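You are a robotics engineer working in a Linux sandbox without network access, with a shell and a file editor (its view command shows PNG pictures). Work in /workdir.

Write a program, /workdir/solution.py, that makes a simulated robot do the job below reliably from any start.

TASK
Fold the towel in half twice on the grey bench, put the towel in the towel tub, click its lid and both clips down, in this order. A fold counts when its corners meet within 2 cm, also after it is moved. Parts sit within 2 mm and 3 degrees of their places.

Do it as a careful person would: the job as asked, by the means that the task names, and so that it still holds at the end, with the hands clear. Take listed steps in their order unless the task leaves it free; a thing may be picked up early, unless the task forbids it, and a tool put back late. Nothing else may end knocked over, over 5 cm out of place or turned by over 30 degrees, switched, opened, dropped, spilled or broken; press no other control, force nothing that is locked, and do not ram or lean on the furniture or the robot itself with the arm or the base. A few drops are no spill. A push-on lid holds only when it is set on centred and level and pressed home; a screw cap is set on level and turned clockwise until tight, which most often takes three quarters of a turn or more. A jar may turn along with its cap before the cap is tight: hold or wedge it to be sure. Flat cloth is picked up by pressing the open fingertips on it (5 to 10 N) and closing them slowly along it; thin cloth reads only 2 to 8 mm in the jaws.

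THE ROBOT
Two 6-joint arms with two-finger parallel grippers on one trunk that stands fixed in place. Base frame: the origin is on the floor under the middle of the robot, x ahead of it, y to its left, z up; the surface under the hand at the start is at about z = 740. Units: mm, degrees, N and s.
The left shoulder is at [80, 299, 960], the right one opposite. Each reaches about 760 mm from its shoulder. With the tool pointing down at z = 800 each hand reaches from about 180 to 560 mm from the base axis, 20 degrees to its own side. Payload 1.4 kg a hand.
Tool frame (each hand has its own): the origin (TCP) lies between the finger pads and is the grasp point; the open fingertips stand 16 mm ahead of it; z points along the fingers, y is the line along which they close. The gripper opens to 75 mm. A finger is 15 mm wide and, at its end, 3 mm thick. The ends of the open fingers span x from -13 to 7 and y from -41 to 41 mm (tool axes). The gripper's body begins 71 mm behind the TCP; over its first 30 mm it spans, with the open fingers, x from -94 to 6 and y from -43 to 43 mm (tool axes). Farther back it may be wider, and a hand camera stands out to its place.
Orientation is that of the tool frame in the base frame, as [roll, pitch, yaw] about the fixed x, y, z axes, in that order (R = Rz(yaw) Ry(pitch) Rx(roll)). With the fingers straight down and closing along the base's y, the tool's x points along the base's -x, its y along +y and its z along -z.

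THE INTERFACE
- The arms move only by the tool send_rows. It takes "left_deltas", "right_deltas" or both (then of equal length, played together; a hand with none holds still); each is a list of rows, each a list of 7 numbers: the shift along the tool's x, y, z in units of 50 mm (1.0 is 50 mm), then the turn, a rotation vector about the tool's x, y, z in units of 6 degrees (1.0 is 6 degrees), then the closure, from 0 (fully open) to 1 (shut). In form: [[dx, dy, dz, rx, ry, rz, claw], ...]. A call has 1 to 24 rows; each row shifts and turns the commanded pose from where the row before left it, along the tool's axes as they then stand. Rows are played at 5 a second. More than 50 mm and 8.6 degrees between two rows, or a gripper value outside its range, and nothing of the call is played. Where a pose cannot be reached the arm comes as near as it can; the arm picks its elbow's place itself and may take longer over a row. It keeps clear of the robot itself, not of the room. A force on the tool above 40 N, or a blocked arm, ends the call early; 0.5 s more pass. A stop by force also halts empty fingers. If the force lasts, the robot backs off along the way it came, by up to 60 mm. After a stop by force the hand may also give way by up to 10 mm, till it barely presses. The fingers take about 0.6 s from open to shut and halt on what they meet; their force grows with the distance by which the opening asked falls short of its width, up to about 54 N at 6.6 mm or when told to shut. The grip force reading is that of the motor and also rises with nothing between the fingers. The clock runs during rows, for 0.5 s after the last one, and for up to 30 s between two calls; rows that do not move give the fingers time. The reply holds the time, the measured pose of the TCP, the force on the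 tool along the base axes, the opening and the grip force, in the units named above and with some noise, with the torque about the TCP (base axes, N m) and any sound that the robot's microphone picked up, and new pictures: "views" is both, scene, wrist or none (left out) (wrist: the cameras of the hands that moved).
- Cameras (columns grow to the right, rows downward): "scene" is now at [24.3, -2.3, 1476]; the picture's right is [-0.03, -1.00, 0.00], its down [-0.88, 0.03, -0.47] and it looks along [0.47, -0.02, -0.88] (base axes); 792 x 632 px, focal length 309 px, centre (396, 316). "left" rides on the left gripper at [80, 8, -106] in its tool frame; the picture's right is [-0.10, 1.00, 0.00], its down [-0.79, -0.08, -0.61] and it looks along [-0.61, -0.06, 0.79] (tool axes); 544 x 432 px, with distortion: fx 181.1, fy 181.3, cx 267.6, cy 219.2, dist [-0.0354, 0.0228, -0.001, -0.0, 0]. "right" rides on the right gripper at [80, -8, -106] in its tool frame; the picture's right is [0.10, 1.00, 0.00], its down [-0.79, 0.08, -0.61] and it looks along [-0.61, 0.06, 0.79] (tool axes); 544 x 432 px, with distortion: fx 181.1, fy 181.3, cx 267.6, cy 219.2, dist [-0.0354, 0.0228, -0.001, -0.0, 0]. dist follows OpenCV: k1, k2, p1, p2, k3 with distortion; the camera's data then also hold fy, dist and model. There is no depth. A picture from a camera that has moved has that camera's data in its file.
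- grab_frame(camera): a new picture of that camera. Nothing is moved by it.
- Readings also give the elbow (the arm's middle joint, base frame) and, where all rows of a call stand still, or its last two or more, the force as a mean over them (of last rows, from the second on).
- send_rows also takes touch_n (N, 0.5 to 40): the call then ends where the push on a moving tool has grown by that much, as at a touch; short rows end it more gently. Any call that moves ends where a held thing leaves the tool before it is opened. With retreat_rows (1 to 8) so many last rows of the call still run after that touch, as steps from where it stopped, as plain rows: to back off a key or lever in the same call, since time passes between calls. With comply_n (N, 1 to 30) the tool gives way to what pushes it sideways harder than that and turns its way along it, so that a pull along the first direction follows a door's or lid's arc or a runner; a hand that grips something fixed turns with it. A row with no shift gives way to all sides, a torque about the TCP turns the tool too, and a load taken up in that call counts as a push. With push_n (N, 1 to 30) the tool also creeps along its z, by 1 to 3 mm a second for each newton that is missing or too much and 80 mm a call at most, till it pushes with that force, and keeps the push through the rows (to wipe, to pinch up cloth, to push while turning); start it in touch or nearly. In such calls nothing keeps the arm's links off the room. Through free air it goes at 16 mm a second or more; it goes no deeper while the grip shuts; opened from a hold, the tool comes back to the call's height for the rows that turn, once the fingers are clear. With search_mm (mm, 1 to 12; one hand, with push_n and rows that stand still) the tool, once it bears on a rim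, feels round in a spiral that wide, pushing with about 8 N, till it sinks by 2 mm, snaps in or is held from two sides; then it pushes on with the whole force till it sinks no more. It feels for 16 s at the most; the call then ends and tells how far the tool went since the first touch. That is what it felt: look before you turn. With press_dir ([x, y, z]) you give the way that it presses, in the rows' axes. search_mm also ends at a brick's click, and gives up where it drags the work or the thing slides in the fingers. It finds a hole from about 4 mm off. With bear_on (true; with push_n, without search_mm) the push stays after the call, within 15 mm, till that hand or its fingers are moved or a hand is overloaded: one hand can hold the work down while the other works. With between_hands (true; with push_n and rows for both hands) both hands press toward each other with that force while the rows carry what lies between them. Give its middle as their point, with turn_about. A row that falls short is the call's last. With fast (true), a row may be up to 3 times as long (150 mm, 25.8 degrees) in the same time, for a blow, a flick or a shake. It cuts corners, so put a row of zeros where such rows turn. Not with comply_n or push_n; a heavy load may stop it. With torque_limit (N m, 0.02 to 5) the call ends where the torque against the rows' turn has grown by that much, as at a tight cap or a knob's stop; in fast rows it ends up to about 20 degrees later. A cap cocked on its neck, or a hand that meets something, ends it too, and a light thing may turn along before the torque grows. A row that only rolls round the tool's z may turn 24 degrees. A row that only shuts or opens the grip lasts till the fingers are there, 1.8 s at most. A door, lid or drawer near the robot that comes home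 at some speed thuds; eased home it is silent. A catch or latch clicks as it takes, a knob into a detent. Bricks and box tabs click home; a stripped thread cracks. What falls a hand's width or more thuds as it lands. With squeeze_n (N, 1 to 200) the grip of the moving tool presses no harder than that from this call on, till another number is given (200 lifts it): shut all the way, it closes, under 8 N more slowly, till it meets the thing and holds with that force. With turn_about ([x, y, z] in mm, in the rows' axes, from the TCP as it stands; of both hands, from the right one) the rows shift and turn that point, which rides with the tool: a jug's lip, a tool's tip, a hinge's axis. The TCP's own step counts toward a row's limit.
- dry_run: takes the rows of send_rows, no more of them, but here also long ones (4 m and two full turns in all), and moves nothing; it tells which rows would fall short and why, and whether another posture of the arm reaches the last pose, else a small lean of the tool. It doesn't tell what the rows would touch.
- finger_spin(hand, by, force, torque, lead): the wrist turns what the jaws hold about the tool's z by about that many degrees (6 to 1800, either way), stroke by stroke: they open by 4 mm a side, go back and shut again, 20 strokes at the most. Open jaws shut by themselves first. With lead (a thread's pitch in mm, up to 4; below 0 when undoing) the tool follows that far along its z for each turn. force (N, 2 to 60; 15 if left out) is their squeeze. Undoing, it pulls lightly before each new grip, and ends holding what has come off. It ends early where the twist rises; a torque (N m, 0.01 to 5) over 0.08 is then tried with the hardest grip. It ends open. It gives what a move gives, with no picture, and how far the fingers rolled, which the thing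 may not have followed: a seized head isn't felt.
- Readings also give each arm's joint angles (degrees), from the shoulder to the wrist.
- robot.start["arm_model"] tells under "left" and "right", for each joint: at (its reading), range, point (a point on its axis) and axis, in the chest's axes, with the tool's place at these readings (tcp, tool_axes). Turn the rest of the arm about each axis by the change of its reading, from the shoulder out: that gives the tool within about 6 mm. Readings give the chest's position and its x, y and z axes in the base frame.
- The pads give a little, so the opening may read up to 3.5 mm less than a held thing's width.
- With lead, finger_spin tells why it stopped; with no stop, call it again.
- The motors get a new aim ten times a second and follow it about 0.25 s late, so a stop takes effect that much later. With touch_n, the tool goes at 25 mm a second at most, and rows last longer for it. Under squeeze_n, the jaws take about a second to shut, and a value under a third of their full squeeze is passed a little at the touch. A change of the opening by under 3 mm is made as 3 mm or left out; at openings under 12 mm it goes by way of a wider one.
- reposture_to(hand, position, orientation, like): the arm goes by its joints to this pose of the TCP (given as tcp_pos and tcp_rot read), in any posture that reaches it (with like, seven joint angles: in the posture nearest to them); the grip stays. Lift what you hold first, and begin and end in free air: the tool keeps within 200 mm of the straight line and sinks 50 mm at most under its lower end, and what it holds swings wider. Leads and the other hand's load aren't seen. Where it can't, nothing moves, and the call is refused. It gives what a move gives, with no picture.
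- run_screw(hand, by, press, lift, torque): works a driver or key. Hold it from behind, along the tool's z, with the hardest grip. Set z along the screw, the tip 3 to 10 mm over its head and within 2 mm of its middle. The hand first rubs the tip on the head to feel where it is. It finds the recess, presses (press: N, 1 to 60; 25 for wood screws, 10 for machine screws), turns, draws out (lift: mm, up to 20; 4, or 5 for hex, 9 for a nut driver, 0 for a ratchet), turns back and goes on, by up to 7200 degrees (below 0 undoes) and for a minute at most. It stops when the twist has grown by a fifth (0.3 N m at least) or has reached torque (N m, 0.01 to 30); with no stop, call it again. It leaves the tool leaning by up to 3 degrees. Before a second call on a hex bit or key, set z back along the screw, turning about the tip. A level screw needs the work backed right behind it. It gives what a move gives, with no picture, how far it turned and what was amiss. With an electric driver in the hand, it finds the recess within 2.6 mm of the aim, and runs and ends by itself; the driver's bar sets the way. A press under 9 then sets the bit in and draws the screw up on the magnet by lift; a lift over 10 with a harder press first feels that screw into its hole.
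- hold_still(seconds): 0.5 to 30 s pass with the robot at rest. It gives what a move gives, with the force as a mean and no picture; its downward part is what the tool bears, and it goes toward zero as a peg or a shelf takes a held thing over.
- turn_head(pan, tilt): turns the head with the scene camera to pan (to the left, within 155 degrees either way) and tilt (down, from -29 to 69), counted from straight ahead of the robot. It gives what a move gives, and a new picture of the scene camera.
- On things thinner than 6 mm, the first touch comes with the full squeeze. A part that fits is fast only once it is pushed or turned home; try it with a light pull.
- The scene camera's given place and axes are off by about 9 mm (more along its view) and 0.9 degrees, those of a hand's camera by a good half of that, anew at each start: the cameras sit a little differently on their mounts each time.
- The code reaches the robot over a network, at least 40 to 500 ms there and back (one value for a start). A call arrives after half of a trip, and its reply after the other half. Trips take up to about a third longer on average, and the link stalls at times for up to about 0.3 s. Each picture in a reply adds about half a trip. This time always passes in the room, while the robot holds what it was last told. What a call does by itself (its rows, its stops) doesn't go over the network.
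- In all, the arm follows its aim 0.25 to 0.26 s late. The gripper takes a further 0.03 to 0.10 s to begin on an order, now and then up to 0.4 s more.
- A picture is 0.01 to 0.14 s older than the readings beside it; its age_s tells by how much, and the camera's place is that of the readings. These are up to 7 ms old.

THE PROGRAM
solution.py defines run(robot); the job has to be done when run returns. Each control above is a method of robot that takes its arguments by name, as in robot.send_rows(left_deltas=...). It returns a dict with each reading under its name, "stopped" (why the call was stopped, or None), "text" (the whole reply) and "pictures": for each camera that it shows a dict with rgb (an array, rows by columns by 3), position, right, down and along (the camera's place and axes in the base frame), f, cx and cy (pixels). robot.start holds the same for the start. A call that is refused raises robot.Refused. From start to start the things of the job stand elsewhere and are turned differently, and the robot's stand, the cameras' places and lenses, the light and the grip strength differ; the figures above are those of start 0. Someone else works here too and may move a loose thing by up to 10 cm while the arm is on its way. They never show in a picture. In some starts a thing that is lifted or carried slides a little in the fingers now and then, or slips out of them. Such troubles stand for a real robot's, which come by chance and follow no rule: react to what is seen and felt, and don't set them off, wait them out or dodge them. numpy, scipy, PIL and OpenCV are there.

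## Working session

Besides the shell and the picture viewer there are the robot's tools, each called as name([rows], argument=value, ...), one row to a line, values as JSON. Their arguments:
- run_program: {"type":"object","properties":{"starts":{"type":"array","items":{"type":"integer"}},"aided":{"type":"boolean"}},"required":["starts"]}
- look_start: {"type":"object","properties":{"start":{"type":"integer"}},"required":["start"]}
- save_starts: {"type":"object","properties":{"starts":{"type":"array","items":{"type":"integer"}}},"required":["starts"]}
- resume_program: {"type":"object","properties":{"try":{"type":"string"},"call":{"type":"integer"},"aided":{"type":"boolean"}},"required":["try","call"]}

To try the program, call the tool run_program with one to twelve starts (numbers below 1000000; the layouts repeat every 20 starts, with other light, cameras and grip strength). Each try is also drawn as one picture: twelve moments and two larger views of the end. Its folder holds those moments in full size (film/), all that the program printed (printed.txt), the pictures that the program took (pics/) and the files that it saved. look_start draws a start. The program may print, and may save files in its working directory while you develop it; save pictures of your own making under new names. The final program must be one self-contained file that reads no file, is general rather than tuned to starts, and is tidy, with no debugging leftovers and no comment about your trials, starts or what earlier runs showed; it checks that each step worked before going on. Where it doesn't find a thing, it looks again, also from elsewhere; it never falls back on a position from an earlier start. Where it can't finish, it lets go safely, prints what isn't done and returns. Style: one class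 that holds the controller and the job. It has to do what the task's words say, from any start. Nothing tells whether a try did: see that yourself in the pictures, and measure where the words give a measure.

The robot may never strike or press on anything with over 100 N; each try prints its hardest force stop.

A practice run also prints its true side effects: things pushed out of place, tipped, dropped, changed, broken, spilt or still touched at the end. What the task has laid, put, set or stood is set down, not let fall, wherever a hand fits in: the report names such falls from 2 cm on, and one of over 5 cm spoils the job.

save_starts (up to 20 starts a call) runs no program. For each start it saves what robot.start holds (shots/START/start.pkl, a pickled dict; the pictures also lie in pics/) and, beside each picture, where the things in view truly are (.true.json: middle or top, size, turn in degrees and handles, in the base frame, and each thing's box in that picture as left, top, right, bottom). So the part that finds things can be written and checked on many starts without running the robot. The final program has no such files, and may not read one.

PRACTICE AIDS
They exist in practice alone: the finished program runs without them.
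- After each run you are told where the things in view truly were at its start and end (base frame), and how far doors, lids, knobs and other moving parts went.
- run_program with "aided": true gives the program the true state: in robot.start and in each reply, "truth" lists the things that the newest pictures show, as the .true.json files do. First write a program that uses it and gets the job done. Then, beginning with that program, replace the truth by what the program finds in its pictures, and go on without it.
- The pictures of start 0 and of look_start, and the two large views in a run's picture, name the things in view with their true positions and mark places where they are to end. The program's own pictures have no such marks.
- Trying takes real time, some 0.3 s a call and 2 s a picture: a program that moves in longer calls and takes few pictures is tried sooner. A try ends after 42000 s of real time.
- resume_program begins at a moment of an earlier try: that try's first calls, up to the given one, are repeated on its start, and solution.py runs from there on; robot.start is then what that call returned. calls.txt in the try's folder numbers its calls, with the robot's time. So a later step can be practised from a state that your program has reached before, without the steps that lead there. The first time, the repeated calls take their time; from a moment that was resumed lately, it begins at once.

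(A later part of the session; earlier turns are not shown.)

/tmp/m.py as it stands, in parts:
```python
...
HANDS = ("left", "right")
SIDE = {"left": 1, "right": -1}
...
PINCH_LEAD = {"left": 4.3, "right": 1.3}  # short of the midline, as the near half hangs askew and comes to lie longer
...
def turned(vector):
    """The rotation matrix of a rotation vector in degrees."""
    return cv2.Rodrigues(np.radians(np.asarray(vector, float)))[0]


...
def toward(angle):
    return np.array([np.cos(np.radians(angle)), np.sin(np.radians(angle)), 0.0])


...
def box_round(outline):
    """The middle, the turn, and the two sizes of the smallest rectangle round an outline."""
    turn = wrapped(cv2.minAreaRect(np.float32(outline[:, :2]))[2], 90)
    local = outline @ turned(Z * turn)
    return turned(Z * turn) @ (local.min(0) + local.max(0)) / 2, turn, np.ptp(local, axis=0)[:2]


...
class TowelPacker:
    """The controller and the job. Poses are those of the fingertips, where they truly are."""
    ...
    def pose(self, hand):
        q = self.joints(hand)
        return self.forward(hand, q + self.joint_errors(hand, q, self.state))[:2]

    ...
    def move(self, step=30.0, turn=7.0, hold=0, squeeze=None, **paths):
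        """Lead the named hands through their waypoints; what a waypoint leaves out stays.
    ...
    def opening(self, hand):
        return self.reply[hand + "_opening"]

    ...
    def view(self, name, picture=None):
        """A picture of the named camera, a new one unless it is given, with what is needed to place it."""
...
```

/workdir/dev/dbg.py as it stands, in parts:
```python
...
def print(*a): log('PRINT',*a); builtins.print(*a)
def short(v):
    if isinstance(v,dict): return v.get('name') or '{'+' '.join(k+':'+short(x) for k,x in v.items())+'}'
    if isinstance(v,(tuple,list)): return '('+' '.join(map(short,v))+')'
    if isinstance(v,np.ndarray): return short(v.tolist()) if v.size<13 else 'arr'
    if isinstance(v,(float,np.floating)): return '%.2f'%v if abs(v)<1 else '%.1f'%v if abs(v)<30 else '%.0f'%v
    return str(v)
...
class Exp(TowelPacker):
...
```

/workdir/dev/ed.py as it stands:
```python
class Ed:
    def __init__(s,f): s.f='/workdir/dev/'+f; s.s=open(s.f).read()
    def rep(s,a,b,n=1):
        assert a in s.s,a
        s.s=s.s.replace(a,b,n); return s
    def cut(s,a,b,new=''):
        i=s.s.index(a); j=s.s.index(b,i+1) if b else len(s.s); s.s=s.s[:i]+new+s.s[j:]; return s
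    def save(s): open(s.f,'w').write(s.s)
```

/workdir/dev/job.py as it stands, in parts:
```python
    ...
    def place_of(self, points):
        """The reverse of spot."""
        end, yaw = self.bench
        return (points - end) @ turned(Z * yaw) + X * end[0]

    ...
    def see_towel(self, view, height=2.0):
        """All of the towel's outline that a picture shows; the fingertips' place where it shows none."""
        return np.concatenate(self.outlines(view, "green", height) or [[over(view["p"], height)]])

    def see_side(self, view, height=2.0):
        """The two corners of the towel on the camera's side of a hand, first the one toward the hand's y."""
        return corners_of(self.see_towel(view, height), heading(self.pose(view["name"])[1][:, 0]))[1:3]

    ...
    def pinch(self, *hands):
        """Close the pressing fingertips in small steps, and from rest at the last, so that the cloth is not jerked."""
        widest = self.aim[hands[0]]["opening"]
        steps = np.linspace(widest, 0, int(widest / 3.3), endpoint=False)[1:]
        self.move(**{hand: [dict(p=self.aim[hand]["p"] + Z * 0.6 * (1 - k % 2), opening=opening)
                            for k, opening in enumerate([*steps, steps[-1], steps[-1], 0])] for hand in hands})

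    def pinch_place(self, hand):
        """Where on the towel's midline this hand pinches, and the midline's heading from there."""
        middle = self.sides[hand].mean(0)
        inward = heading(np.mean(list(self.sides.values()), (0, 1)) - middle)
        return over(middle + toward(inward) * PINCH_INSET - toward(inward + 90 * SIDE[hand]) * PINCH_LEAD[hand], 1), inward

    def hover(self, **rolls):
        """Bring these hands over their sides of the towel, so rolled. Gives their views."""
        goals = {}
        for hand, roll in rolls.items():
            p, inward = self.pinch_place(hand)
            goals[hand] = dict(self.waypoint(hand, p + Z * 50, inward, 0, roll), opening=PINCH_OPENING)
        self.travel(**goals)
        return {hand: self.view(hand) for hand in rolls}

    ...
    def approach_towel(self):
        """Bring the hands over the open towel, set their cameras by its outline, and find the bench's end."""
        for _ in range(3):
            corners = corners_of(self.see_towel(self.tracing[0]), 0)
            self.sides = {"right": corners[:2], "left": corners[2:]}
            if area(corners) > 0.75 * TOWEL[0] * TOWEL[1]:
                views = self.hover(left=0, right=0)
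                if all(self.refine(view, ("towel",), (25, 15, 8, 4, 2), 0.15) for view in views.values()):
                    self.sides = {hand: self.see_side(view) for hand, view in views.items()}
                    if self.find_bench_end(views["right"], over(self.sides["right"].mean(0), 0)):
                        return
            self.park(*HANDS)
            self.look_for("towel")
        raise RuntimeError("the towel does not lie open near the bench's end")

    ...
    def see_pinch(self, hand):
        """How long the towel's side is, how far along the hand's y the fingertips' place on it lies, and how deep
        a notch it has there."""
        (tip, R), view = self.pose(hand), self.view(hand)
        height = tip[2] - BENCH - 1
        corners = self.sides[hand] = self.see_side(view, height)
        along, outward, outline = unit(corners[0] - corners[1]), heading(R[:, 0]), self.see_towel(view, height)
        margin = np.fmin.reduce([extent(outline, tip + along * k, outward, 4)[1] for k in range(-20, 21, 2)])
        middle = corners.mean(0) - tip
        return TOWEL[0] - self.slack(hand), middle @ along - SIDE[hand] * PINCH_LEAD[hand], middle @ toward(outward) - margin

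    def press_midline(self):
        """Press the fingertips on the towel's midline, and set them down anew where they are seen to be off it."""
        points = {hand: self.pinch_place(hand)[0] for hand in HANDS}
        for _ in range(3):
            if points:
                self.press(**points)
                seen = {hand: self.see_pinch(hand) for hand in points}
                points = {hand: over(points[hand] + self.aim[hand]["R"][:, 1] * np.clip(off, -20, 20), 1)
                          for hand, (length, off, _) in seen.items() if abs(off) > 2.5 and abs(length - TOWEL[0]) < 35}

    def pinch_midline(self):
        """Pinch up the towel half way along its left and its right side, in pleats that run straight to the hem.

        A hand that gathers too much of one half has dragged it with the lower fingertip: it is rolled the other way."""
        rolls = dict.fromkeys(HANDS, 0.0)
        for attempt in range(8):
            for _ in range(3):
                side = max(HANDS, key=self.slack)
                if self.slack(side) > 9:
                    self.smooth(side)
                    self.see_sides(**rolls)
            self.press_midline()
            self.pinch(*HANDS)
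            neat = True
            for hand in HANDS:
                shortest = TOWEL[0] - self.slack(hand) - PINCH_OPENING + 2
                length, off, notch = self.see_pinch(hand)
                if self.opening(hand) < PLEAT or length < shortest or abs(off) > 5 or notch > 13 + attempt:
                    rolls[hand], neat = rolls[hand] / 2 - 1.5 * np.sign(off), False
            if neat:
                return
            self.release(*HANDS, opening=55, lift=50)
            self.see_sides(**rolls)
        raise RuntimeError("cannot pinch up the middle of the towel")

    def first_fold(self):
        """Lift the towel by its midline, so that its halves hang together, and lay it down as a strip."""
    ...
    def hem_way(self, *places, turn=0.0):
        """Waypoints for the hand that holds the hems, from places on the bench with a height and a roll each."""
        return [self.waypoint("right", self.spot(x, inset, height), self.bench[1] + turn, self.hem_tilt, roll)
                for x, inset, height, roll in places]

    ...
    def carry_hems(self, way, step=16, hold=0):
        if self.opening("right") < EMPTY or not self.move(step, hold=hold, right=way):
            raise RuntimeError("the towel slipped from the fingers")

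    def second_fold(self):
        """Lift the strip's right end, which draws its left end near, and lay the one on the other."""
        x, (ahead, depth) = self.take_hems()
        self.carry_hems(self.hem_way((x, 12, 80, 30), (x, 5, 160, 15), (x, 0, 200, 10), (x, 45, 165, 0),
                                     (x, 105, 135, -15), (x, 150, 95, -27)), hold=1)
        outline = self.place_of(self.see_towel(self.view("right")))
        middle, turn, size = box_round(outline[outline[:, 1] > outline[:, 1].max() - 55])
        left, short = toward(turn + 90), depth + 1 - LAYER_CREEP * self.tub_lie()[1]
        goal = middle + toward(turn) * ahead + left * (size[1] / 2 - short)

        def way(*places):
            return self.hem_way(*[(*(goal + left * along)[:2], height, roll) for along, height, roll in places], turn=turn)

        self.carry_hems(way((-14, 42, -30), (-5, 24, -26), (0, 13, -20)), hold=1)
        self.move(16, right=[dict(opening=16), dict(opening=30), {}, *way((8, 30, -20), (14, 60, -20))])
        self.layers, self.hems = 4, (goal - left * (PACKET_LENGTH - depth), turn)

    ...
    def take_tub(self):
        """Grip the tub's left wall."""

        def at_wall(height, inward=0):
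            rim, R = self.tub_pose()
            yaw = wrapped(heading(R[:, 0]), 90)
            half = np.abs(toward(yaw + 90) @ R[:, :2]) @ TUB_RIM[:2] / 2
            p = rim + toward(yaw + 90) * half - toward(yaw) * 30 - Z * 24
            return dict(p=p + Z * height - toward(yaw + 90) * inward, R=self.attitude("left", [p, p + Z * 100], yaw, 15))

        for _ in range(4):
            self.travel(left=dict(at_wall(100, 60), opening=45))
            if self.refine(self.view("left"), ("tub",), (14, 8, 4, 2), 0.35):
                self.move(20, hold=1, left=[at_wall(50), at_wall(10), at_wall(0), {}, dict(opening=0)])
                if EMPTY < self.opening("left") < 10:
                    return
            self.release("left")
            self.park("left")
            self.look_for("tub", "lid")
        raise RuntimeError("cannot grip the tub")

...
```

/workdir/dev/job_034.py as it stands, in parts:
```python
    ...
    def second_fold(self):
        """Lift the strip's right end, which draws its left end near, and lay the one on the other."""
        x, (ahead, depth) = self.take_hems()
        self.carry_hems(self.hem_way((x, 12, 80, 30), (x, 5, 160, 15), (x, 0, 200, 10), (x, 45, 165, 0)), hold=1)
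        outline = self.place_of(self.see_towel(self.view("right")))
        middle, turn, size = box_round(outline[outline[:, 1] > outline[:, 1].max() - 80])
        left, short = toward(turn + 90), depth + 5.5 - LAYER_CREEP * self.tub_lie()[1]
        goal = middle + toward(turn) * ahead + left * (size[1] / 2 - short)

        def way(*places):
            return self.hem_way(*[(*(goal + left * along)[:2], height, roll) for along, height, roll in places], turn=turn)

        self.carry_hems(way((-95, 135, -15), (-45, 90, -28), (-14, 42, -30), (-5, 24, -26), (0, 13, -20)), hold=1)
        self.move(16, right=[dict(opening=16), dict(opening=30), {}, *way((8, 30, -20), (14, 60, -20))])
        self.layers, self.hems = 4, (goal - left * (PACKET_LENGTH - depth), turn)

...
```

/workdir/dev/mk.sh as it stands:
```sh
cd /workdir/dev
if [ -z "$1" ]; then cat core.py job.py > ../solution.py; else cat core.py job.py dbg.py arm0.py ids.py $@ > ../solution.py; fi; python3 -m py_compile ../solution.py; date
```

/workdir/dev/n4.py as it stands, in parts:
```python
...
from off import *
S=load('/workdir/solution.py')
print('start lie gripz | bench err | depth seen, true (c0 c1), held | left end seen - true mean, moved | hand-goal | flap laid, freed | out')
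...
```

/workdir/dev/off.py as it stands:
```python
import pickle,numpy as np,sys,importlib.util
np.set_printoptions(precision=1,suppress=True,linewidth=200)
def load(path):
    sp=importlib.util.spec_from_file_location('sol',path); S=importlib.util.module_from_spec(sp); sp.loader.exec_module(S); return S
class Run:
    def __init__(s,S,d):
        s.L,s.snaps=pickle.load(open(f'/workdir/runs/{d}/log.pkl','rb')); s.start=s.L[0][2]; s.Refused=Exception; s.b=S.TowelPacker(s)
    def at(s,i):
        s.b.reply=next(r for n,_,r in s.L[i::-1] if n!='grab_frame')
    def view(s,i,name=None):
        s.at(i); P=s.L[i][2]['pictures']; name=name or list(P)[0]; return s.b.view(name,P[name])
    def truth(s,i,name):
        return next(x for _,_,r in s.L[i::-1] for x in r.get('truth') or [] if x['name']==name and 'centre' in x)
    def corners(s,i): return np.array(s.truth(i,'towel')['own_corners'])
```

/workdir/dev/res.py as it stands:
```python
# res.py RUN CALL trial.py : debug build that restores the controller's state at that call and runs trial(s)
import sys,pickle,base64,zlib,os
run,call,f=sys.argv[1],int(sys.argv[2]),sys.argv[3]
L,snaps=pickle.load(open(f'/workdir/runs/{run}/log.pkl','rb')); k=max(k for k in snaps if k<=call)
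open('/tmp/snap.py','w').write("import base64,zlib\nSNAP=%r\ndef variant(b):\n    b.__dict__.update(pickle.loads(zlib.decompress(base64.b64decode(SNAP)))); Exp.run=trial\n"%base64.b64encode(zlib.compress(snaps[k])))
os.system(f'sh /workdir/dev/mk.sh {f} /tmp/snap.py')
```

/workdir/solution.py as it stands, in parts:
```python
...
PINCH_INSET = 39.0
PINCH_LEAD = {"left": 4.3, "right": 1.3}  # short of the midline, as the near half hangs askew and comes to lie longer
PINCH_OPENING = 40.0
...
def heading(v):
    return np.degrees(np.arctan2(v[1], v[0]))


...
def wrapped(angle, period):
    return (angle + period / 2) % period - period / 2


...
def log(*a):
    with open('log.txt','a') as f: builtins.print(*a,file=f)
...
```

View /workdir/pics/z.png

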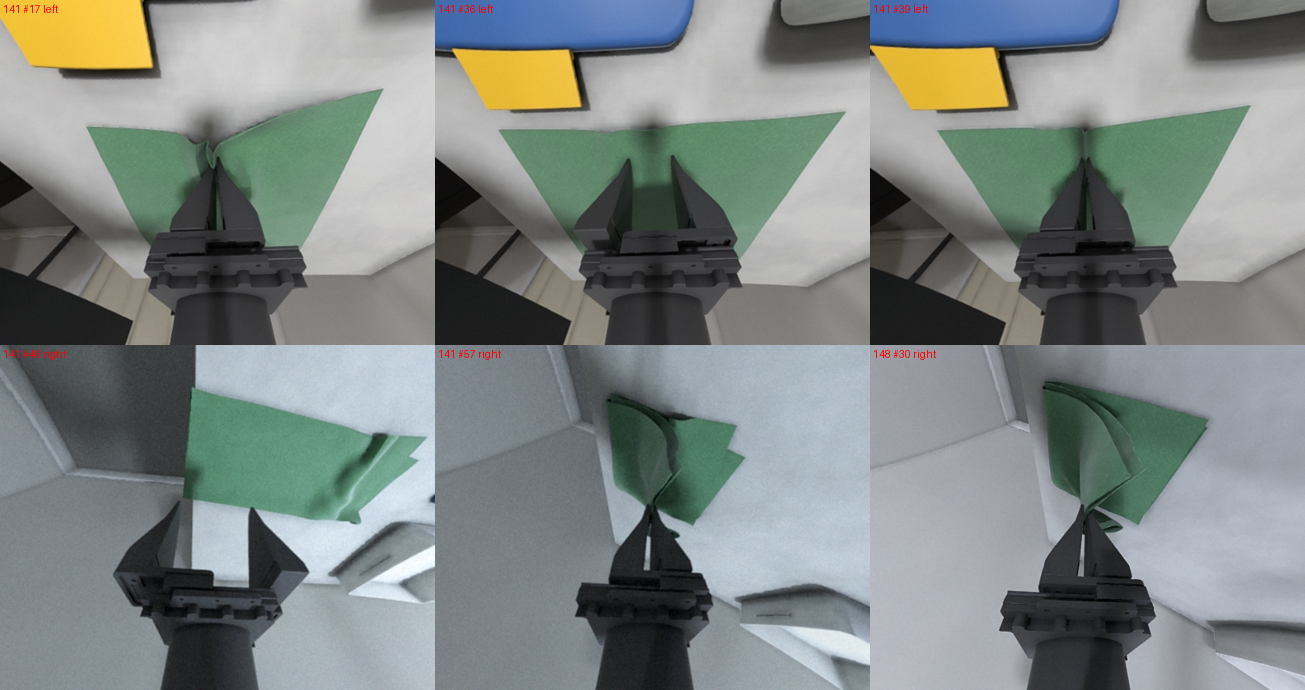

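```bash
cd /workdir/dev && grep -E 'second_fold|take_hems' ../runs/035_start155/log.txt | cut -c1-140 | head -9; cat > t_taut.py <<'EOF'

def report(s,tag):
    t=s.robot.truth['towel']; c=s.place_of(np.array(t['own_corners'])); h=s.place_of(s.pose('right')[0])
    print(tag,'hand',short(h),'y',short(c[:,1]),'x',short(c[:,0]),'out %.1f top %d'%((c[0,1]+c[1,1]-c[2,1]-c[3,1])/2,t['top_z']-740))
def trial(s):
    x=s.place_of(s.aim['right']['p'])[0]; depth=23
    outline=s.place_of(s.see_towel(s.view("right"))); g=outline[:,1].max()-depth-10
    way=lambda *P:s.hem_way(*[(x,g+a,h,r) for a,h,r in P])
    s.carry_hems(way((-14, 42, -30), (-5, 24, -26), (0, 13, -25)),hold=1); report(s,0)
    for a in range(5,46,5):
        s.carry_hems(way((a,13,-25)),hold=1); report(s,a)
    s.view('right')
EOF
k=$(grep -m1 second_fold ../runs/035_start155/log.txt | sed 's/#\([0-9]*\).*/\1/'); echo $k; python3 res.py 035_start155 $k t_taut.py
```

```text
#26 t72 r889 take_hems  r(435 -395 3.3) e1 o75.0 | 
#27 t75 r906 take_hems  r(435 -363 0.03) e2 o24.0 | 
#28 t78 r955 take_hems  r(435 -362 3.1) e2 o3.1 | d 8 6 357 355 x360 c0(369 -375 743) c3(360 -18.0 741) top 756
#29 t79 r977 take_hems  r(436 -358 23.7) e1 o2.9 | d 9 6 355 353 x358 c0(369 -373 761) c3(360 -18.0 741) top 774
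    take_hems (436 (-10.3 19.1))
#31 t85 r1083 second_fold  r(437 -208 96) e1 o2.9 | d 18 7 93 107 x107 c0(376 -165 826) c3(357 -130 741) top 844
#33 t88 r1138 second_fold  r(435 -156 14.1) e1 o3.1 | d 13 6 9 19 x19 c0(365 -129 749) c3(358 -130 742) top 765
#34 t90 r1158 second_fold  r(435 -144 58) e3 o30.1 | d 13 7 6 17 x16 c0(363 -128 744) c3(357 -127 742) top 765
#52 t136 r1574 take_hems  r(461 -396 3.1) e2 o74.5 | 
31
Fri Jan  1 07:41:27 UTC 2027
```

resume_program(try="035_start155", call=31, aided=true)

```text
start 155: the program ran to its end; ended at 97 s after 13 calls; force stops 0; side effects: hand towel is still touched; picture: runs/036_start155/film.png
truly, at the start (base frame, mm): towel middle [518.0, -155.0, 742.0], its own corners [[375.0, -332.0, 743.0], [656.0, -332.0, 741.0], [667.0, 20.0, 741.0], [372.0, 21.0, 741.0]], 94% lying open; towel tub top [696.0, 251.0, 744.0], turned 6.0 degrees; towel tub middle [696.0, 251.0, 769.0], turned 6.0 degrees; blue tub lid middle [429.0, 185.0, 758.0], turned -84.0 degrees; left tub clip middle [416.0, 316.0, 754.0], turned to 99.9 degrees (shut 0.0, open 100.0); right tub clip middle [442.0, 53.0, 754.0], turned to 99.9 degrees (shut 0.0, open 100.0); crumpled t-shirt middle [472.0, 495.0, 770.0], its own corners (two of the hem, then the upper outer ends) [[395.0, 515.0, 742.0], [461.0, 466.0, 744.0], [460.0, 409.0, 741.0], [417.0, 584.0, 741.0]], the middle of its top edge [571.0, 470.0, 749.0], 18% lying open
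truly, at the end (base frame, mm): towel middle [436.0, -180.0, 745.0], its own corners [[372.0, -93.0, 747.0], [371.0, -109.0, 758.0], [362.0, -91.0, 741.0], [356.0, -94.0, 742.0]], 27% lying open; grey bench top [569.0, 300.0, 740.0], turned -90.0 degrees; towel tub top [696.0, 251.0, 744.0], turned 6.0 degrees; towel tub middle [696.0, 251.0, 769.0], turned 6.0 degrees; blue tub lid middle [429.0, 185.0, 758.0], turned -84.0 degrees; right tub clip middle [442.0, 53.0, 754.0], turned to 99.9 degrees (shut 0.0, open 100.0); crumpled t-shirt middle [472.0, 495.0, 770.0], its own corners (two of the hem, then the upper outer ends) [[395.0, 515.0, 742.0], [461.0, 466.0, 744.0], [460.0, 409.0, 741.0], [417.0, 584.0, 741.0]], the middle of its top edge [571.0, 470.0, 749.0], 18% lying open; left tub clip middle [416.0, 316.0, 754.0], turned to 99.9 degrees (shut 0.0, open 100.0); folded orange t-shirt middle [472.0, 785.0, 771.0], turned -89.0 degrees; folded orange t-shirt middle [481.0, 778.0, 750.0], turned -91.0 degrees; picking board middle [489.0, -155.0, 374.0], turned -90.0 degrees
truly, parts that move: left tub clip turns from 0 (shut) to 100 (open) degrees: 99.9 at the start, 99.9 to 99.9 on the way, 99.9 at the end; right tub clip turns from 0 (shut) to 100 (open) degrees: 99.9 at the start, 99.9 to 99.9 on the way, 99.9 at the end
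0 hand (438 194 15.7) y (228 211 231 228) x (376 372 364 358) out -9.9 top 25
5 hand (437 197 17.0) y (229 212 232 229) x (374 371 363 357) out -9.9 top 26
10 hand (437 202 16.1) y (232 216 235 232) x (372 370 362 356) out -9.4 top 26
15 hand (437 207 16.4) y (237 220 239 236) x (372 370 362 356) out -8.9 top 26
20 hand (437 212 16.2) y (241 225 244 241) x (372 370 362 355) out -9.4 top 26
25 hand (437 217 16.6) y (246 230 249 246) x (372 370 362 356) out -9.4 top 26
30 hand (437 222 16.8) y (251 234 253 250) x (371 370 362 355) out -8.9 top 26
35 hand (437 227 16.7) y (255 239 258 255) x (371 370 362 355) out -9.4 top 26
40 hand (437 232 16.6) y (260 244 263 260) x (371 370 361 355) out -9.4 top 26
45 hand (437 237 16.9) y (265 249 267 264) x (371 370 361 355) out -8.4 top 26
```

```bash
cd /workdir/dev && python3 - <<'EOF'
import sys,re,glob,pickle,numpy as np
from off import *
S=load('/workdir/solution.py'); rows=[]
for d in sorted(glob.glob('/workdir/runs/03[45]_start*')):
    txt=open(d+'/log.txt').read(); k=[int(m) for m in re.findall(r'#(\d+) t\d+ r\d+ second_fold ',txt)]
    if not k: continue
    R=Run(S,d.split('/')[-1]); t=next(x for _,_,r in R.L[k[-1]::-1] for x in r.get('truth') or [] if x['name']=='towel'); c=np.array(t['own_corners']); m=t['centre'] if 'centre' in t else t['middle']
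    ln=re.search(r'box .*\((\S+) (\S+)\)\)',txt[txt.index('#%d t'%k[-1]):])
    rows.append(((c[0,1]+c[1,1]-c[2,1]-c[3,1])/2,c[0,1]-c[3,1],c[1,1]-c[2,1],t['top_z']-740,ln[2],c[:,1]-m[1],d[-12:]))
for r in sorted(rows,key=lambda r:r[0]): print(*r)
print({k:v for k,v in t.items()})
EOF
```

```text
-15.5 -8.0 -23.0 27.0 186 [81. 71. 94. 89.] 034_start135
-9.0 2.0 -20.0 26.0 184 [84. 70. 90. 82.] 034_start118
-8.0 0.0 -16.0 21.0 181 [84. 73. 89. 84.] 034_start125
-8.0 -1.0 -15.0 25.0 180 [86. 74. 89. 87.] 035_start155
-7.5 -1.0 -14.0 20.0 178 [79. 70. 84. 80.] 034_start133
-5.5 3.0 -14.0 16.0 180 [91. 80. 94. 88.] 034_start107
-5.5 4.0 -15.0 25.0 179 [94. 81. 96. 90.] 034_start129
-4.0 3.0 -11.0 25.0 179 [89. 79. 90. 86.] 034_start137
-2.5 2.0 -7.0 24.0 180 [89. 83. 90. 87.] 034_start126
-1.0 5.0 -7.0 13.0 179 [88. 81. 88. 83.] 034_start132
0.0 6.0 -6.0 29.0 183 [85. 85. 91. 79.] 035_start158
1.0 4.0 -2.0 26.0 182 [88. 84. 86. 84.] 035_start157
2.0 6.0 -2.0 21.0 184 [92. 88. 90. 86.] 034_start120
2.0 6.0 -2.0 15.0 182 [91. 86. 88. 85.] 035_start140
2.5 8.0 -3.0 23.0 185 [87. 81. 84. 79.] 034_start122
2.5 10.0 -5.0 25.0 181 [94. 86. 91. 84.] 035_start149
3.5 11.0 -4.0 23.0 180 [93. 84. 88. 82.] 035_start151
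6.5 9.0 4.0 18.0 184 [93. 89. 85. 84.] 035_start123
8.5 15.0 2.0 26.0 185 [95. 87. 85. 80.] 035_start145
11.0 15.0 7.0 22.0 181 [92. 88. 81. 77.] 035_start144
11.0 15.0 7.0 28.0 181 [99. 93. 86. 84.] 035_start148
14.5 26.0 3.0 24.0 184 [89. 89. 86. 63.] 035_start141
{'name': 'towel', 'centre': [409.0, -60.0, 745.0], 'corners': [[341.0, 31.0, 741.0], [335.0, -147.0, 746.0], [482.0, -150.0, 741.0], [484.0, 19.0, 759.0]], 'top_z': 769.0, 'own_corners': [[344.0, 25.0, 744.0], [348.0, 25.0, 747.0], [341.0, 31.0, 741.0], [339.0, 19.0, 743.0]], 'lies_open': 0.26}
```

```bash
cd /workdir/dev && cat > n6.py <<'EOF'
import sys,re,glob,pickle,numpy as np
from off import *
S=load('/workdir/solution.py'); rows=[]
for d in sorted(glob.glob('/workdir/runs/029_start*')+glob.glob('/workdir/runs/03[1245]_start*')):
    try: txt=open(d+'/log.txt').read()
    except Exception: continue
    k=[int(m) for m in re.findall(r'#(\d+) t\d+ r\d+ first_fold ',txt)]
    if len(k)<3: continue
    R=Run(S,d.split('/')[-1]); p=[int(m) for m in re.findall(r'#(\d+) t\d+ r\d+ pinch ',txt) if int(m)<k[0]][-1]
    def H(i):
        R.b.state=pickle.loads(R.snaps[i])['state']; R.at(i); return [R.b.pose(h) for h in S.HANDS]
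    (l0,L0),(r0,R0)=H(p); (l1,L1),(r1,R1)=H(k[0]); c0=R.corners(p); c=R.corners(k[0]); e=R.corners(k[-1])
    s=(e[0]-e[1]+e[3]-e[2])[1]/2
    if np.linalg.norm(e[3]-e[2])>14: continue
    rows.append([s,(c[0]-c[1])[1],(c[3]-c[2])[1],np.linalg.norm(l1-r1)-np.linalg.norm(l0-r0),np.linalg.norm(l0-r0),r1[1]-r0[1],r1[0]-r0[0],S.heading(l0-r0)-90,np.degrees(np.arccos(-L0[2,2])),np.degrees(np.arccos(-L1[2,2])),np.linalg.norm(c[0]-c[3]),np.linalg.norm(c[1]-c[2]),c[0,2]-740,c[3,2]-740,np.linalg.norm(c0[0]-c0[2])-np.linalg.norm(c0[1]-c0[3])])
A=np.array(sorted(rows)); print('s hangR hangL dSpacing spacing dy dx yaw tilt0 tilt1 near far z0 z3 diag'); print(A[::3]); np.set_printoptions(precision=2); print(np.corrcoef(A.T)[0])
EOF
python3 n6.py
```

```text
s hangR hangL dSpacing spacing dy dx yaw tilt0 tilt1 near far z0 z3 diag
[[  -7.5   -5.    -4.     1.4  274.   -39.4 -114.6   -4.7    0.3    0.4  355.1  354.1   22.    16.     8.9]
 [  -6.    -3.    -3.     0.2  273.5  -42.  -134.2   -1.5    0.4    0.2  354.1  354.    17.    13.     3. ]
 [  -5.5   -4.    -6.    -0.3  271.6  -18.5 -134.    -6.3    2.2    0.1  354.   356.    17.    15.     8.5]
 [  -5.    -6.    -4.     0.5  273.6  -34.  -116.3   -1.4    0.3    0.5  354.1  352.1   22.    14.     8.1]
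 [  -5.    -1.    -4.     1.7  272.7  -36.3  -79.4    2.8    0.5    8.4  343.3  346.5   17.    11.     4. ]
 [  -4.5   -4.    -6.     0.8  280.9  -17.8 -101.2    5.9    0.9    0.7  354.6  356.5   13.    12.     4.5]
 [  -4.    -4.    -4.     0.7  275.1  -18.7 -116.6   -3.6    0.2    0.6  356.   356.1   16.    18.     8.7]
 [  -4.    -2.    -1.    -1.7  278.6  -50.  -136.7   -1.2    0.5    0.2  353.3  351.3   16.    16.     1.9]
 [  -3.5   -4.    -4.    -1.3  275.1  -54.6 -145.8    0.9    0.1    0.3  349.7  349.4   19.    13.     0.6]
 [  -3.5   -2.    -5.     0.1  274.1  -14.2 -125.3    4.     0.3    0.3  353.4  356.    20.    16.     2. ]
 [  -3.    -3.    -4.     0.6  274.4  -16.1 -144.1    1.8    0.6    0.2  354.2  355.2   18.    12.     2.4]
 [  -3.    -1.    -1.    -3.1  272.3  -74.9 -146.9    2.2    0.6    3.   350.   349.2   21.    17.     4.6]
 [  -2.5   -2.    -1.     2.1  275.9  -13.2 -130.8    2.1    0.2    0.5  354.4  353.2   18.    14.     2.6]
 [  -2.    -1.    -3.     2.5  272.6  -14.2 -127.3    2.4    0.5    0.4  355.1  357.2   18.    15.     3.5]
 [  -1.     2.     2.     0.7  280.3  -50.2 -123.     3.4    5.2    6.   351.1  351.1   17.    11.    -1.6]]
[ 1.    0.48  0.26  0.15  0.21  0.06 -0.19  0.15  0.07  0.14  0.07  0.06 -0.31 -0.3  -0.63]
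```

```bash
cd /workdir/dev && cat > n7.py <<'EOF'
import sys,re,glob,pickle,numpy as np
from off import *
S=load('/workdir/solution.py'); rows=[]
for d in sorted(glob.glob('/workdir/runs/02[789]_start*')+glob.glob('/workdir/runs/03[124]_start*')):
    try: txt=open(d+'/log.txt').read(); R=Run(S,d.split('/')[-1])
    except Exception: continue
    k=[int(m) for m in re.findall(r'#(\d+) t\d+ r\d+ first_fold ',txt)]; P=[int(m) for m in re.findall(r'#(\d+) t\d+ r\d+ pinch +l.* r\(',txt)]
    if not P or len(k)<3: continue
    p=P[0]; q=[int(m) for m in re.findall(r'#(\d+) t\d+ r\d+ press ',txt) if int(m)<p][-1]
    R.b.state=pickle.loads(R.snaps[q])['state']; R.at(q); (l0,L0),(r0,R0)=[R.b.pose(h) for h in S.HANDS]
    a=R.corners(q); b=R.corners(p); e=R.corners(k[-1]); dg=lambda c:np.linalg.norm(c[0]-c[2])-np.linalg.norm(c[1]-c[3])
    rows.append([len(P),(e[0]-e[1]+e[3]-e[2])[1]/2,dg(a),dg(b),S.wrapped(S.heading(L0[:,1])-S.heading(a[2]-a[3]),180),S.wrapped(S.heading(R0[:,1])-S.heading(a[1]-a[0]),180),np.linalg.norm(a[0]-a[3]),np.linalg.norm(a[1]-a[2]),np.linalg.norm(a[0]-a[1]),np.linalg.norm(a[2]-a[3]),np.degrees(L0[2,1]),np.degrees(R0[2,1])])
A=np.array(sorted(rows)); print('n s diag before, after, yawL yawR near far right left rollL rollR'); G=A[A[:,0]==1]; print(G.mean(0)); print(G.std(0)); print(A[A[:,0]>1]); np.set_printoptions(precision=2); print(np.corrcoef(G[:,1:].T)[0])
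EOF
python3 n7.py
```

```text
n s diag before, after, yawL yawR near far right left rollL rollR
[  1.   -3.7   3.4   4.1  -0.9  -0.5 354.2 356.7 295.6 295.6  -0.1   0. ]
[0.  2.4 1.4 3.2 1.  1.1 1.8 2.8 0.8 0.8 0.2 0.2]
[[  2.   -4.5   3.    6.6  -0.7   0.2 352.3 358.3 295.2 296.5  -0.4   0.5]
 [  2.   -3.    1.7   3.3  -2.1  -1.  353.6 358.6 295.4 295.7  -0.4   0. ]
 [  2.   -3.    2.6  10.6  -2.3  -1.4 354.2 357.1 297.1 295.1  -0.1   0.2]
 [  2.   -2.5   1.9   5.5  -0.9   0.2 352.4 358.4 296.2 295.5  -0.5   0.1]
 [  2.   -1.5   2.   14.6   0.7   1.9 353.3 358.2 295.2 296.4  -0.5  -0. ]
 [  2.   -1.    1.9   1.1  -1.3  -0.4 353.7 358.7 295.7 296.4   0.   -0.1]
 [  3.   -5.5   5.6   8.5   0.4  -0.8 357.1 351.1 295.4 295.1  -0.2  -0.3]
 [  3.   -4.5   2.7  11.1  -3.1  -2.4 354.1 357.1 298.1 295.   -0.4   0.1]
 [  3.   -2.    2.1   4.5  -1.2   0.1 352.3 358.3 295.2 295.4  -0.4   0.1]
 [  3.   -0.5   5.9  13.5   1.4  -0.  357.6 351.5 296.1 294.4   0.1  -0.2]]
[ 1.   -0.35 -0.38 -0.07  0.15 -0.25  0.31 -0.1   0.18 -0.02 -0.04]
```

```bash
cd /workdir/dev && python3 - <<'EOF'
from ed import Ed
Ed('core.py').cut("PINCH_LEAD =","PINCH_OPENING").save()
e=Ed('job.py')
e.rep(" - toward(inward + 90 * SIDE[hand]) * PINCH_LEAD[hand], 1)",", 1)").rep("middle @ along - SIDE[hand] * PINCH_LEAD[hand]","middle @ along - 0.8")
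e.rep("""        for _ in range(3):
            if points:""","""        for _ in range(4):
            if points:""").rep("abs(off) > 2.5 and","abs(off) > 1.2 and").rep("abs(off) > 5 or","abs(off) > 4 or")
e.rep(""", (x, 45, 165, 0),
                                     (x, 105, 135, -15), (x, 150, 95, -27)), hold=1)""",", (x, 45, 165, 0)), hold=1)").rep("outline[:, 1].max() - 55","outline[:, 1].max() - 80").rep("way((-14, 42, -30)","way((-95, 135, -15), (-45, 90, -28), (-14, 42, -30)")
e.save()
EOF
grep -E '^#' ../runs/035_start151/log.txt | head -9 | cut -c1-140
cat > t_f1.py <<'EOF'

def report(s,tag):
    c=np.array(s.robot.truth['towel']['own_corners']); print(tag,'c0-c1',short((c[0]-c[1])[:2]),'c3-c2',short((c[3]-c[2])[:2]),'diag %.1f'%(np.linalg.norm(c[0]-c[2])-np.linalg.norm(c[1]-c[3])))
def trial(s):
    s.sides={h:s.see_side(s.view(h)) for h in HANDS}
    s.move(hold=1,**{h:dict(R=turned(Z*V.get('yaw',0))@s.aim[h]['R']) for h in HANDS})
    s.press_midline(); report(s,'pressed'); s.pinch(*HANDS); report(s,'pinched')
    print([short((s.see_pinch(h),s.opening(h))) for h in HANDS])
    s.approach_towel=s.draw_near=s.pinch_midline=int
    if V.get('keep'):
        w=TowelPacker.waypoint; Exp.waypoint=lambda s,h,p,yaw,*a:w(s,h,p,yaw+V['keep'],*a)
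    Exp.see_folded=Exp.park=lambda *a:0
    s.first_fold(); report(s,'laid')
EOF
cat > go.sh <<'EOF'
# go.sh RUN CALL trial.py 'dict(...)'
cd /workdir/dev; (echo; echo "V=$4"; cat $3) > /tmp/trial.py; python3 res.py $1 $2 /tmp/trial.py
EOF
```

```text
#1 t5 r16 park  l(259 559 240) e1 o75.0 r(260 -560 241) e1 o75.0 | d 281 295 353 352 x457 c0(324 -340 743) c3(309 13.0 741) top 764 tub(653 
#3 t12 r41 hover  l(464 -26.7 54) e3 o39.9 r(473 -300 53) e2 o39.9 | 
#6 t18 r65 drag_towel  l(432 111 109) e2 o39.9 r(353 -179 70) e1 o74.8 | 
#7 t23 r151 drag_towel  r(294 -180 29.2) e2 o74.8 | d 296 295 358 351 x464 c0(265 -345 743) c3(258 13.0 741) top 748
#8 t25 r158 drag_towel  r(474 -290 71) e1 o74.8 | 
#9 t30 r172 hover  l(415 -15.8 54) e3 o39.9 r(429 -291 53) e2 o39.9 | 
#12 t34 r215 press  l(405 -24.0 0.18) e2 o39.9 r(423 -293 3.4) e3 o39.9 | d 296 294 358 351 x464 c0(265 -345 743) c3(259 13.0 741) top 748
#15 t38 r301 press  r(419 -294 3.3) e3 o39.9 | 
#18 t45 r435 pinch  l(405 -23.6 -0.05) e2 o1.9 r(419 -294 3.3) e3 o1.9 | d 263 264 357 356 x447 c0(280 -347 743) c3(269 10.0 741) top 762
```

```bash
cd /workdir/dev && sh go.sh 035_start151 9 t_f1.py 'dict(yaw=7)'
```

```text
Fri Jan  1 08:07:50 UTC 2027
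```

resume_program(try="035_start151", call=9, aided=true)

```text
start 151: the program ran to its end; ended at 65 s after 16 calls; force stops 0; side effects: none; picture: runs/037_start151/film.png
truly, at the start (base frame, mm): towel middle [461.0, -158.0, 742.0], its own corners [[324.0, -340.0, 743.0], [605.0, -330.0, 741.0], [604.0, 22.0, 741.0], [309.0, 13.0, 741.0]], 94% lying open; grey bench top [519.0, 300.0, 740.0], turned -90.0 degrees; towel tub top [653.0, 190.0, 744.0], turned -9.0 degrees; towel tub middle [653.0, 190.0, 769.0], turned -9.0 degrees; blue tub lid middle [387.0, 178.0, 758.0], turned -91.0 degrees; crumpled t-shirt middle [422.0, 495.0, 770.0], its own corners (two of the hem, then the upper outer ends) [[345.0, 515.0, 742.0], [411.0, 466.0, 744.0], [410.0, 409.0, 741.0], [367.0, 584.0, 741.0]], the middle of its top edge [521.0, 470.0, 749.0], 18% lying open; left tub clip middle [389.0, 311.0, 754.0], turned to 99.9 degrees (shut 0.0, open 100.0); right tub clip middle [384.0, 46.0, 754.0], turned to 99.9 degrees (shut 0.0, open 100.0); folded orange t-shirt middle [422.0, 785.0, 771.0], turned -89.0 degrees; folded orange t-shirt middle [431.0, 778.0, 750.0], turned -91.0 degrees
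truly, at the end (base frame, mm): towel middle [392.0, -190.0, 742.0], its own corners [[323.0, -369.0, 742.0], [325.0, -366.0, 738.0], [327.0, -9.0, 741.0], [321.0, -12.0, 742.0]], 51% lying open; towel tub middle [653.0, 190.0, 769.0], turned -9.0 degrees; blue tub lid middle [387.0, 178.0, 758.0], turned -91.0 degrees; right tub clip middle [384.0, 46.0, 754.0], turned to 99.9 degrees (shut 0.0, open 100.0); mailer leaflet middle [668.0, -60.0, 503.0], turned -90.0 degrees; picking board middle [439.0, -155.0, 374.0], turned -90.0 degrees
truly, parts that move: left tub clip turns from 0 (shut) to 100 (open) degrees: 99.9 at the start, 99.9 to 99.9 on the way, 99.9 at the end; right tub clip turns from 0 (shut) to 100 (open) degrees: 99.9 at the start, 99.9 to 99.9 on the way, 99.9 at the end
pressed c0-c1 (-296 -13.0) c3-c2 (-295 -6.0) diag 5.0
pinched c0-c1 (-262 -9.0) c3-c2 (-258 -9.0) diag 2.8
['((254 -2.0 9.4) 1.9)', '((263 0.14 5.3) 1.9)']
laid c0-c1 (-2.0 -3.0) c3-c2 (-6.0 -3.0) diag 6.0
```

```bash
cd /workdir/dev && sh go.sh 035_start151 9 t_f1.py 'dict(yaw=-7)'
```

```text
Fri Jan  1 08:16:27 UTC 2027
```

resume_program(try="035_start151", call=9, aided=true)

```text
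start 151: the program ran to its end; ended at 61 s after 16 calls; force stops 0; side effects: none; picture: runs/038_start151/film.png
truly, at the start (base frame, mm): towel middle [461.0, -158.0, 742.0], its own corners [[324.0, -340.0, 743.0], [605.0, -330.0, 741.0], [604.0, 22.0, 741.0], [309.0, 13.0, 741.0]], 94% lying open; grey bench top [519.0, 300.0, 740.0], turned -90.0 degrees; towel tub top [653.0, 190.0, 744.0], turned -9.0 degrees; towel tub middle [653.0, 190.0, 769.0], turned -9.0 degrees; blue tub lid middle [387.0, 178.0, 758.0], turned -91.0 degrees; crumpled t-shirt middle [422.0, 495.0, 770.0], its own corners (two of the hem, then the upper outer ends) [[345.0, 515.0, 742.0], [411.0, 466.0, 744.0], [410.0, 409.0, 741.0], [367.0, 584.0, 741.0]], the middle of its top edge [521.0, 470.0, 749.0], 18% lying open; left tub clip middle [389.0, 311.0, 754.0], turned to 99.9 degrees (shut 0.0, open 100.0); right tub clip middle [384.0, 46.0, 754.0], turned to 99.9 degrees (shut 0.0, open 100.0); folded orange t-shirt middle [422.0, 785.0, 771.0], turned -89.0 degrees; folded orange t-shirt middle [431.0, 778.0, 750.0], turned -91.0 degrees
truly, at the end (base frame, mm): towel middle [392.0, -192.0, 742.0], its own corners [[322.0, -375.0, 740.0], [329.0, -366.0, 738.0], [328.0, -10.0, 741.0], [319.0, -18.0, 742.0]], 52% lying open; towel tub middle [653.0, 190.0, 769.0], turned -9.0 degrees; blue tub lid middle [387.0, 178.0, 758.0], turned -91.0 degrees; right tub clip middle [384.0, 46.0, 754.0], turned to 99.9 degrees (shut 0.0, open 100.0); mailer leaflet middle [668.0, -60.0, 503.0], turned -90.0 degrees; picking board middle [439.0, -155.0, 374.0], turned -90.0 degrees
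truly, parts that move: left tub clip turns from 0 (shut) to 100 (open) degrees: 99.9 at the start, 99.9 to 99.9 on the way, 99.9 at the end; right tub clip turns from 0 (shut) to 100 (open) degrees: 99.9 at the start, 99.9 to 99.9 on the way, 99.9 at the end
pressed c0-c1 (-296 -13.0) c3-c2 (-294 -6.0) diag 5.7
pinched c0-c1 (-261 -13.0) c3-c2 (-260 -12.0) diag 9.0
['((257 -1.5 6.8) 2.1)', '((262 2.6 7.0) 2.1)']
laid c0-c1 (-7.0 -9.0) c3-c2 (-9.0 -8.0) diag 16.9
```

```bash
cd /workdir/dev && sh go.sh 035_start151 9 t_f1.py 'dict(yaw=0,keep=-14)'
```

```text
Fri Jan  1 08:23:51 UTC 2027
```

resume_program(try="035_start151", call=9, aided=true)

```text
start 151: the program ran to its end; ended at 65 s after 16 calls; force stops 0; side effects: none; picture: runs/039_start151/film.png
truly, at the start (base frame, mm): towel middle [461.0, -158.0, 742.0], its own corners [[324.0, -340.0, 743.0], [605.0, -330.0, 741.0], [604.0, 22.0, 741.0], [309.0, 13.0, 741.0]], 94% lying open; grey bench top [519.0, 300.0, 740.0], turned -90.0 degrees; towel tub top [653.0, 190.0, 744.0], turned -9.0 degrees; towel tub middle [653.0, 190.0, 769.0], turned -9.0 degrees; blue tub lid middle [387.0, 178.0, 758.0], turned -91.0 degrees; crumpled t-shirt middle [422.0, 495.0, 770.0], its own corners (two of the hem, then the upper outer ends) [[345.0, 515.0, 742.0], [411.0, 466.0, 744.0], [410.0, 409.0, 741.0], [367.0, 584.0, 741.0]], the middle of its top edge [521.0, 470.0, 749.0], 18% lying open; left tub clip middle [389.0, 311.0, 754.0], turned to 99.9 degrees (shut 0.0, open 100.0); right tub clip middle [384.0, 46.0, 754.0], turned to 99.9 degrees (shut 0.0, open 100.0); folded orange t-shirt middle [422.0, 785.0, 771.0], turned -89.0 degrees; folded orange t-shirt middle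 [431.0, 778.0, 750.0], turned -91.0 degrees
truly, at the end (base frame, mm): towel middle [394.0, -190.0, 742.0], its own corners [[325.0, -371.0, 742.0], [335.0, -367.0, 738.0], [326.0, -10.0, 741.0], [321.0, -14.0, 742.0]], 51% lying open; towel tub middle [653.0, 190.0, 769.0], turned -9.0 degrees; blue tub lid middle [387.0, 178.0, 758.0], turned -91.0 degrees; right tub clip middle [384.0, 46.0, 754.0], turned to 99.9 degrees (shut 0.0, open 100.0); mailer leaflet middle [668.0, -60.0, 503.0], turned -90.0 degrees; picking board middle [439.0, -155.0, 374.0], turned -90.0 degrees
truly, parts that move: left tub clip turns from 0 (shut) to 100 (open) degrees: 99.9 at the start, 99.9 to 99.9 on the way, 99.9 at the end; right tub clip turns from 0 (shut) to 100 (open) degrees: 99.9 at the start, 99.9 to 99.9 on the way, 99.9 at the end
pressed c0-c1 (-296 -13.0) c3-c2 (-295 -6.0) diag 5.0
pinched c0-c1 (-262 -12.0) c3-c2 (-259 -11.0) diag 6.2
['((256 -1.2 8.9) 1.9)', '((263 1.2 6.2) 2.1)']
laid c0-c1 (-10.0 -4.0) c3-c2 (-5.0 -4.0) diag 7.7
```

```bash
cd /workdir/dev && sh go.sh 035_start151 9 t_f1.py 'dict(yaw=15)'
```

```text
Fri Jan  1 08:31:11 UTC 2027
```

resume_program(try="035_start151", call=9, aided=true)

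```text
start 151: the program ran to its end; ended at 73 s after 19 calls; force stops 0; side effects: none; picture: runs/040_start151/film.png
truly, at the start (base frame, mm): towel middle [461.0, -158.0, 742.0], its own corners [[324.0, -340.0, 743.0], [605.0, -330.0, 741.0], [604.0, 22.0, 741.0], [309.0, 13.0, 741.0]], 94% lying open; grey bench top [519.0, 300.0, 740.0], turned -90.0 degrees; towel tub top [653.0, 190.0, 744.0], turned -9.0 degrees; towel tub middle [653.0, 190.0, 769.0], turned -9.0 degrees; blue tub lid middle [387.0, 178.0, 758.0], turned -91.0 degrees; crumpled t-shirt middle [422.0, 495.0, 770.0], its own corners (two of the hem, then the upper outer ends) [[345.0, 515.0, 742.0], [411.0, 466.0, 744.0], [410.0, 409.0, 741.0], [367.0, 584.0, 741.0]], the middle of its top edge [521.0, 470.0, 749.0], 18% lying open; left tub clip middle [389.0, 311.0, 754.0], turned to 99.9 degrees (shut 0.0, open 100.0); right tub clip middle [384.0, 46.0, 754.0], turned to 99.9 degrees (shut 0.0, open 100.0); folded orange t-shirt middle [422.0, 785.0, 771.0], turned -89.0 degrees; folded orange t-shirt middle [431.0, 778.0, 750.0], turned -91.0 degrees
truly, at the end (base frame, mm): towel middle [392.0, -190.0, 742.0], its own corners [[324.0, -369.0, 743.0], [326.0, -367.0, 738.0], [328.0, -12.0, 741.0], [320.0, -12.0, 742.0]], 51% lying open; towel tub middle [653.0, 190.0, 769.0], turned -9.0 degrees; blue tub lid middle [387.0, 178.0, 758.0], turned -91.0 degrees; right tub clip middle [384.0, 46.0, 754.0], turned to 99.9 degrees (shut 0.0, open 100.0); mailer leaflet middle [668.0, -60.0, 503.0], turned -90.0 degrees; picking board middle [439.0, -155.0, 374.0], turned -90.0 degrees
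truly, parts that move: left tub clip turns from 0 (shut) to 100 (open) degrees: 99.9 at the start, 99.9 to 99.9 on the way, 99.9 at the end; right tub clip turns from 0 (shut) to 100 (open) degrees: 99.9 at the start, 99.9 to 99.9 on the way, 99.9 at the end
pressed c0-c1 (-296 -13.0) c3-c2 (-295 -6.0) diag 5.0
pinched c0-c1 (-256 -6.0) c3-c2 (-252 -6.0) diag -3.0
['((249 0.05 10.3) 1.9)', '((256 -2.1 6.2) 1.9)']
laid c0-c1 (-2.0 -2.0) c3-c2 (-8.0 0.00) diag 2.0
```

```bash
cd /workdir/dev && grep -B2 -m1 second_fold ../runs/034_start135/log.txt ../runs/035_start144/log.txt | cut -c1-120; cat > t_f2.py <<'EOF'

def report(s,tag):
    t=s.robot.truth['towel']; c=s.place_of(np.array(t['own_corners'])); f=np.sort(s.place_of(np.array(t['corners']))[:,1])[:2]
    print(tag,'y',short(c[:,1]),'x',short(c[:,0]),'fold',short(f),'out %.1f top %d'%((c[0,1]+c[1,1]-c[2,1]-c[3,1])/2,t['top_z']-740))
def trial(s):
    x,ahead,depth=V['grip']
    s.carry_hems(s.hem_way((x, 12, 80, 30), (x, 5, 160, 15), (x, 0, 200, 10), (x, 45, 165, 0)), hold=1)
    outline = s.place_of(s.see_towel(s.view("right")))
    middle, turn, size = box_round(outline[outline[:, 1] > outline[:, 1].max() - 80])
    left = toward(turn + 90)
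    goal = middle + toward(turn) * ahead + left * (size[1] / 2 - depth)
    def way(*places):
        return s.hem_way(*[(*(goal + left * along)[:2], height, roll) for along, height, roll in places], turn=turn)
    for p in V['path']:
        s.carry_hems(way(p)); report(s,p); s.view('right')
    a=p[0]
    s.move(16, right=[dict(opening=16), dict(opening=30), {}, *way((a+8, 30, -20), (a+14, 60, -20))]); report(s,'free')
EOF
```

```text
../runs/034_start135/log.txt-#41 t100 r765 take_hems  r(441 -363 23.5) e3 o3.0 | d 11 7 353 354 x358 c0(376 -376 765) c3
../runs/034_start135/log.txt-    take_hems (441 (-9.2 20.6))
../runs/034_start135/log.txt:#42 t105 r814 second_fold  r(441 -317 164) e2 o3.0 | d 9 9 252 257 x257 c0(370 -319 913) c3
--
../runs/035_start144/log.txt-#71 t179 r1805 take_hems  r(392 -350 19.8) e6 o2.9 | d 5 10 353 356 x359 c0(327 -370 760) c
../runs/035_start144/log.txt-    take_hems (393 (-10.7 19.3))
../runs/035_start144/log.txt:#73 t186 r1849 second_fold  r(395 -201 95) e3 o2.9 | d 13 10 110 121 x118 c0(329 -175 843) 
```

```bash
cd /workdir/dev && grep -B2 -m1 second_fold ../runs/035_start148/log.txt | cut -c1-80; sh go.sh 034_start135 41 t_f2.py 'dict(grip=(441,-9.2,20.6),path=[(-95,150,-15),(-55,132,-25),(-20,105,-35),(10,70,-40),(25,40,-35),(33,13,-20)])'
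```

```text
#27 t70 r838 take_hems  r(398 -350 25.4) e2 o3.2 | d 9 5 352 353 x355 c0(330 -36
    take_hems (397 (-8.0 21.4))
#29 t77 r965 second_fold  r(400 -200 95) e3 o3.2 | d 11 5 95 102 x101 c0(336 -16
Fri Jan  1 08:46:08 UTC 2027
```

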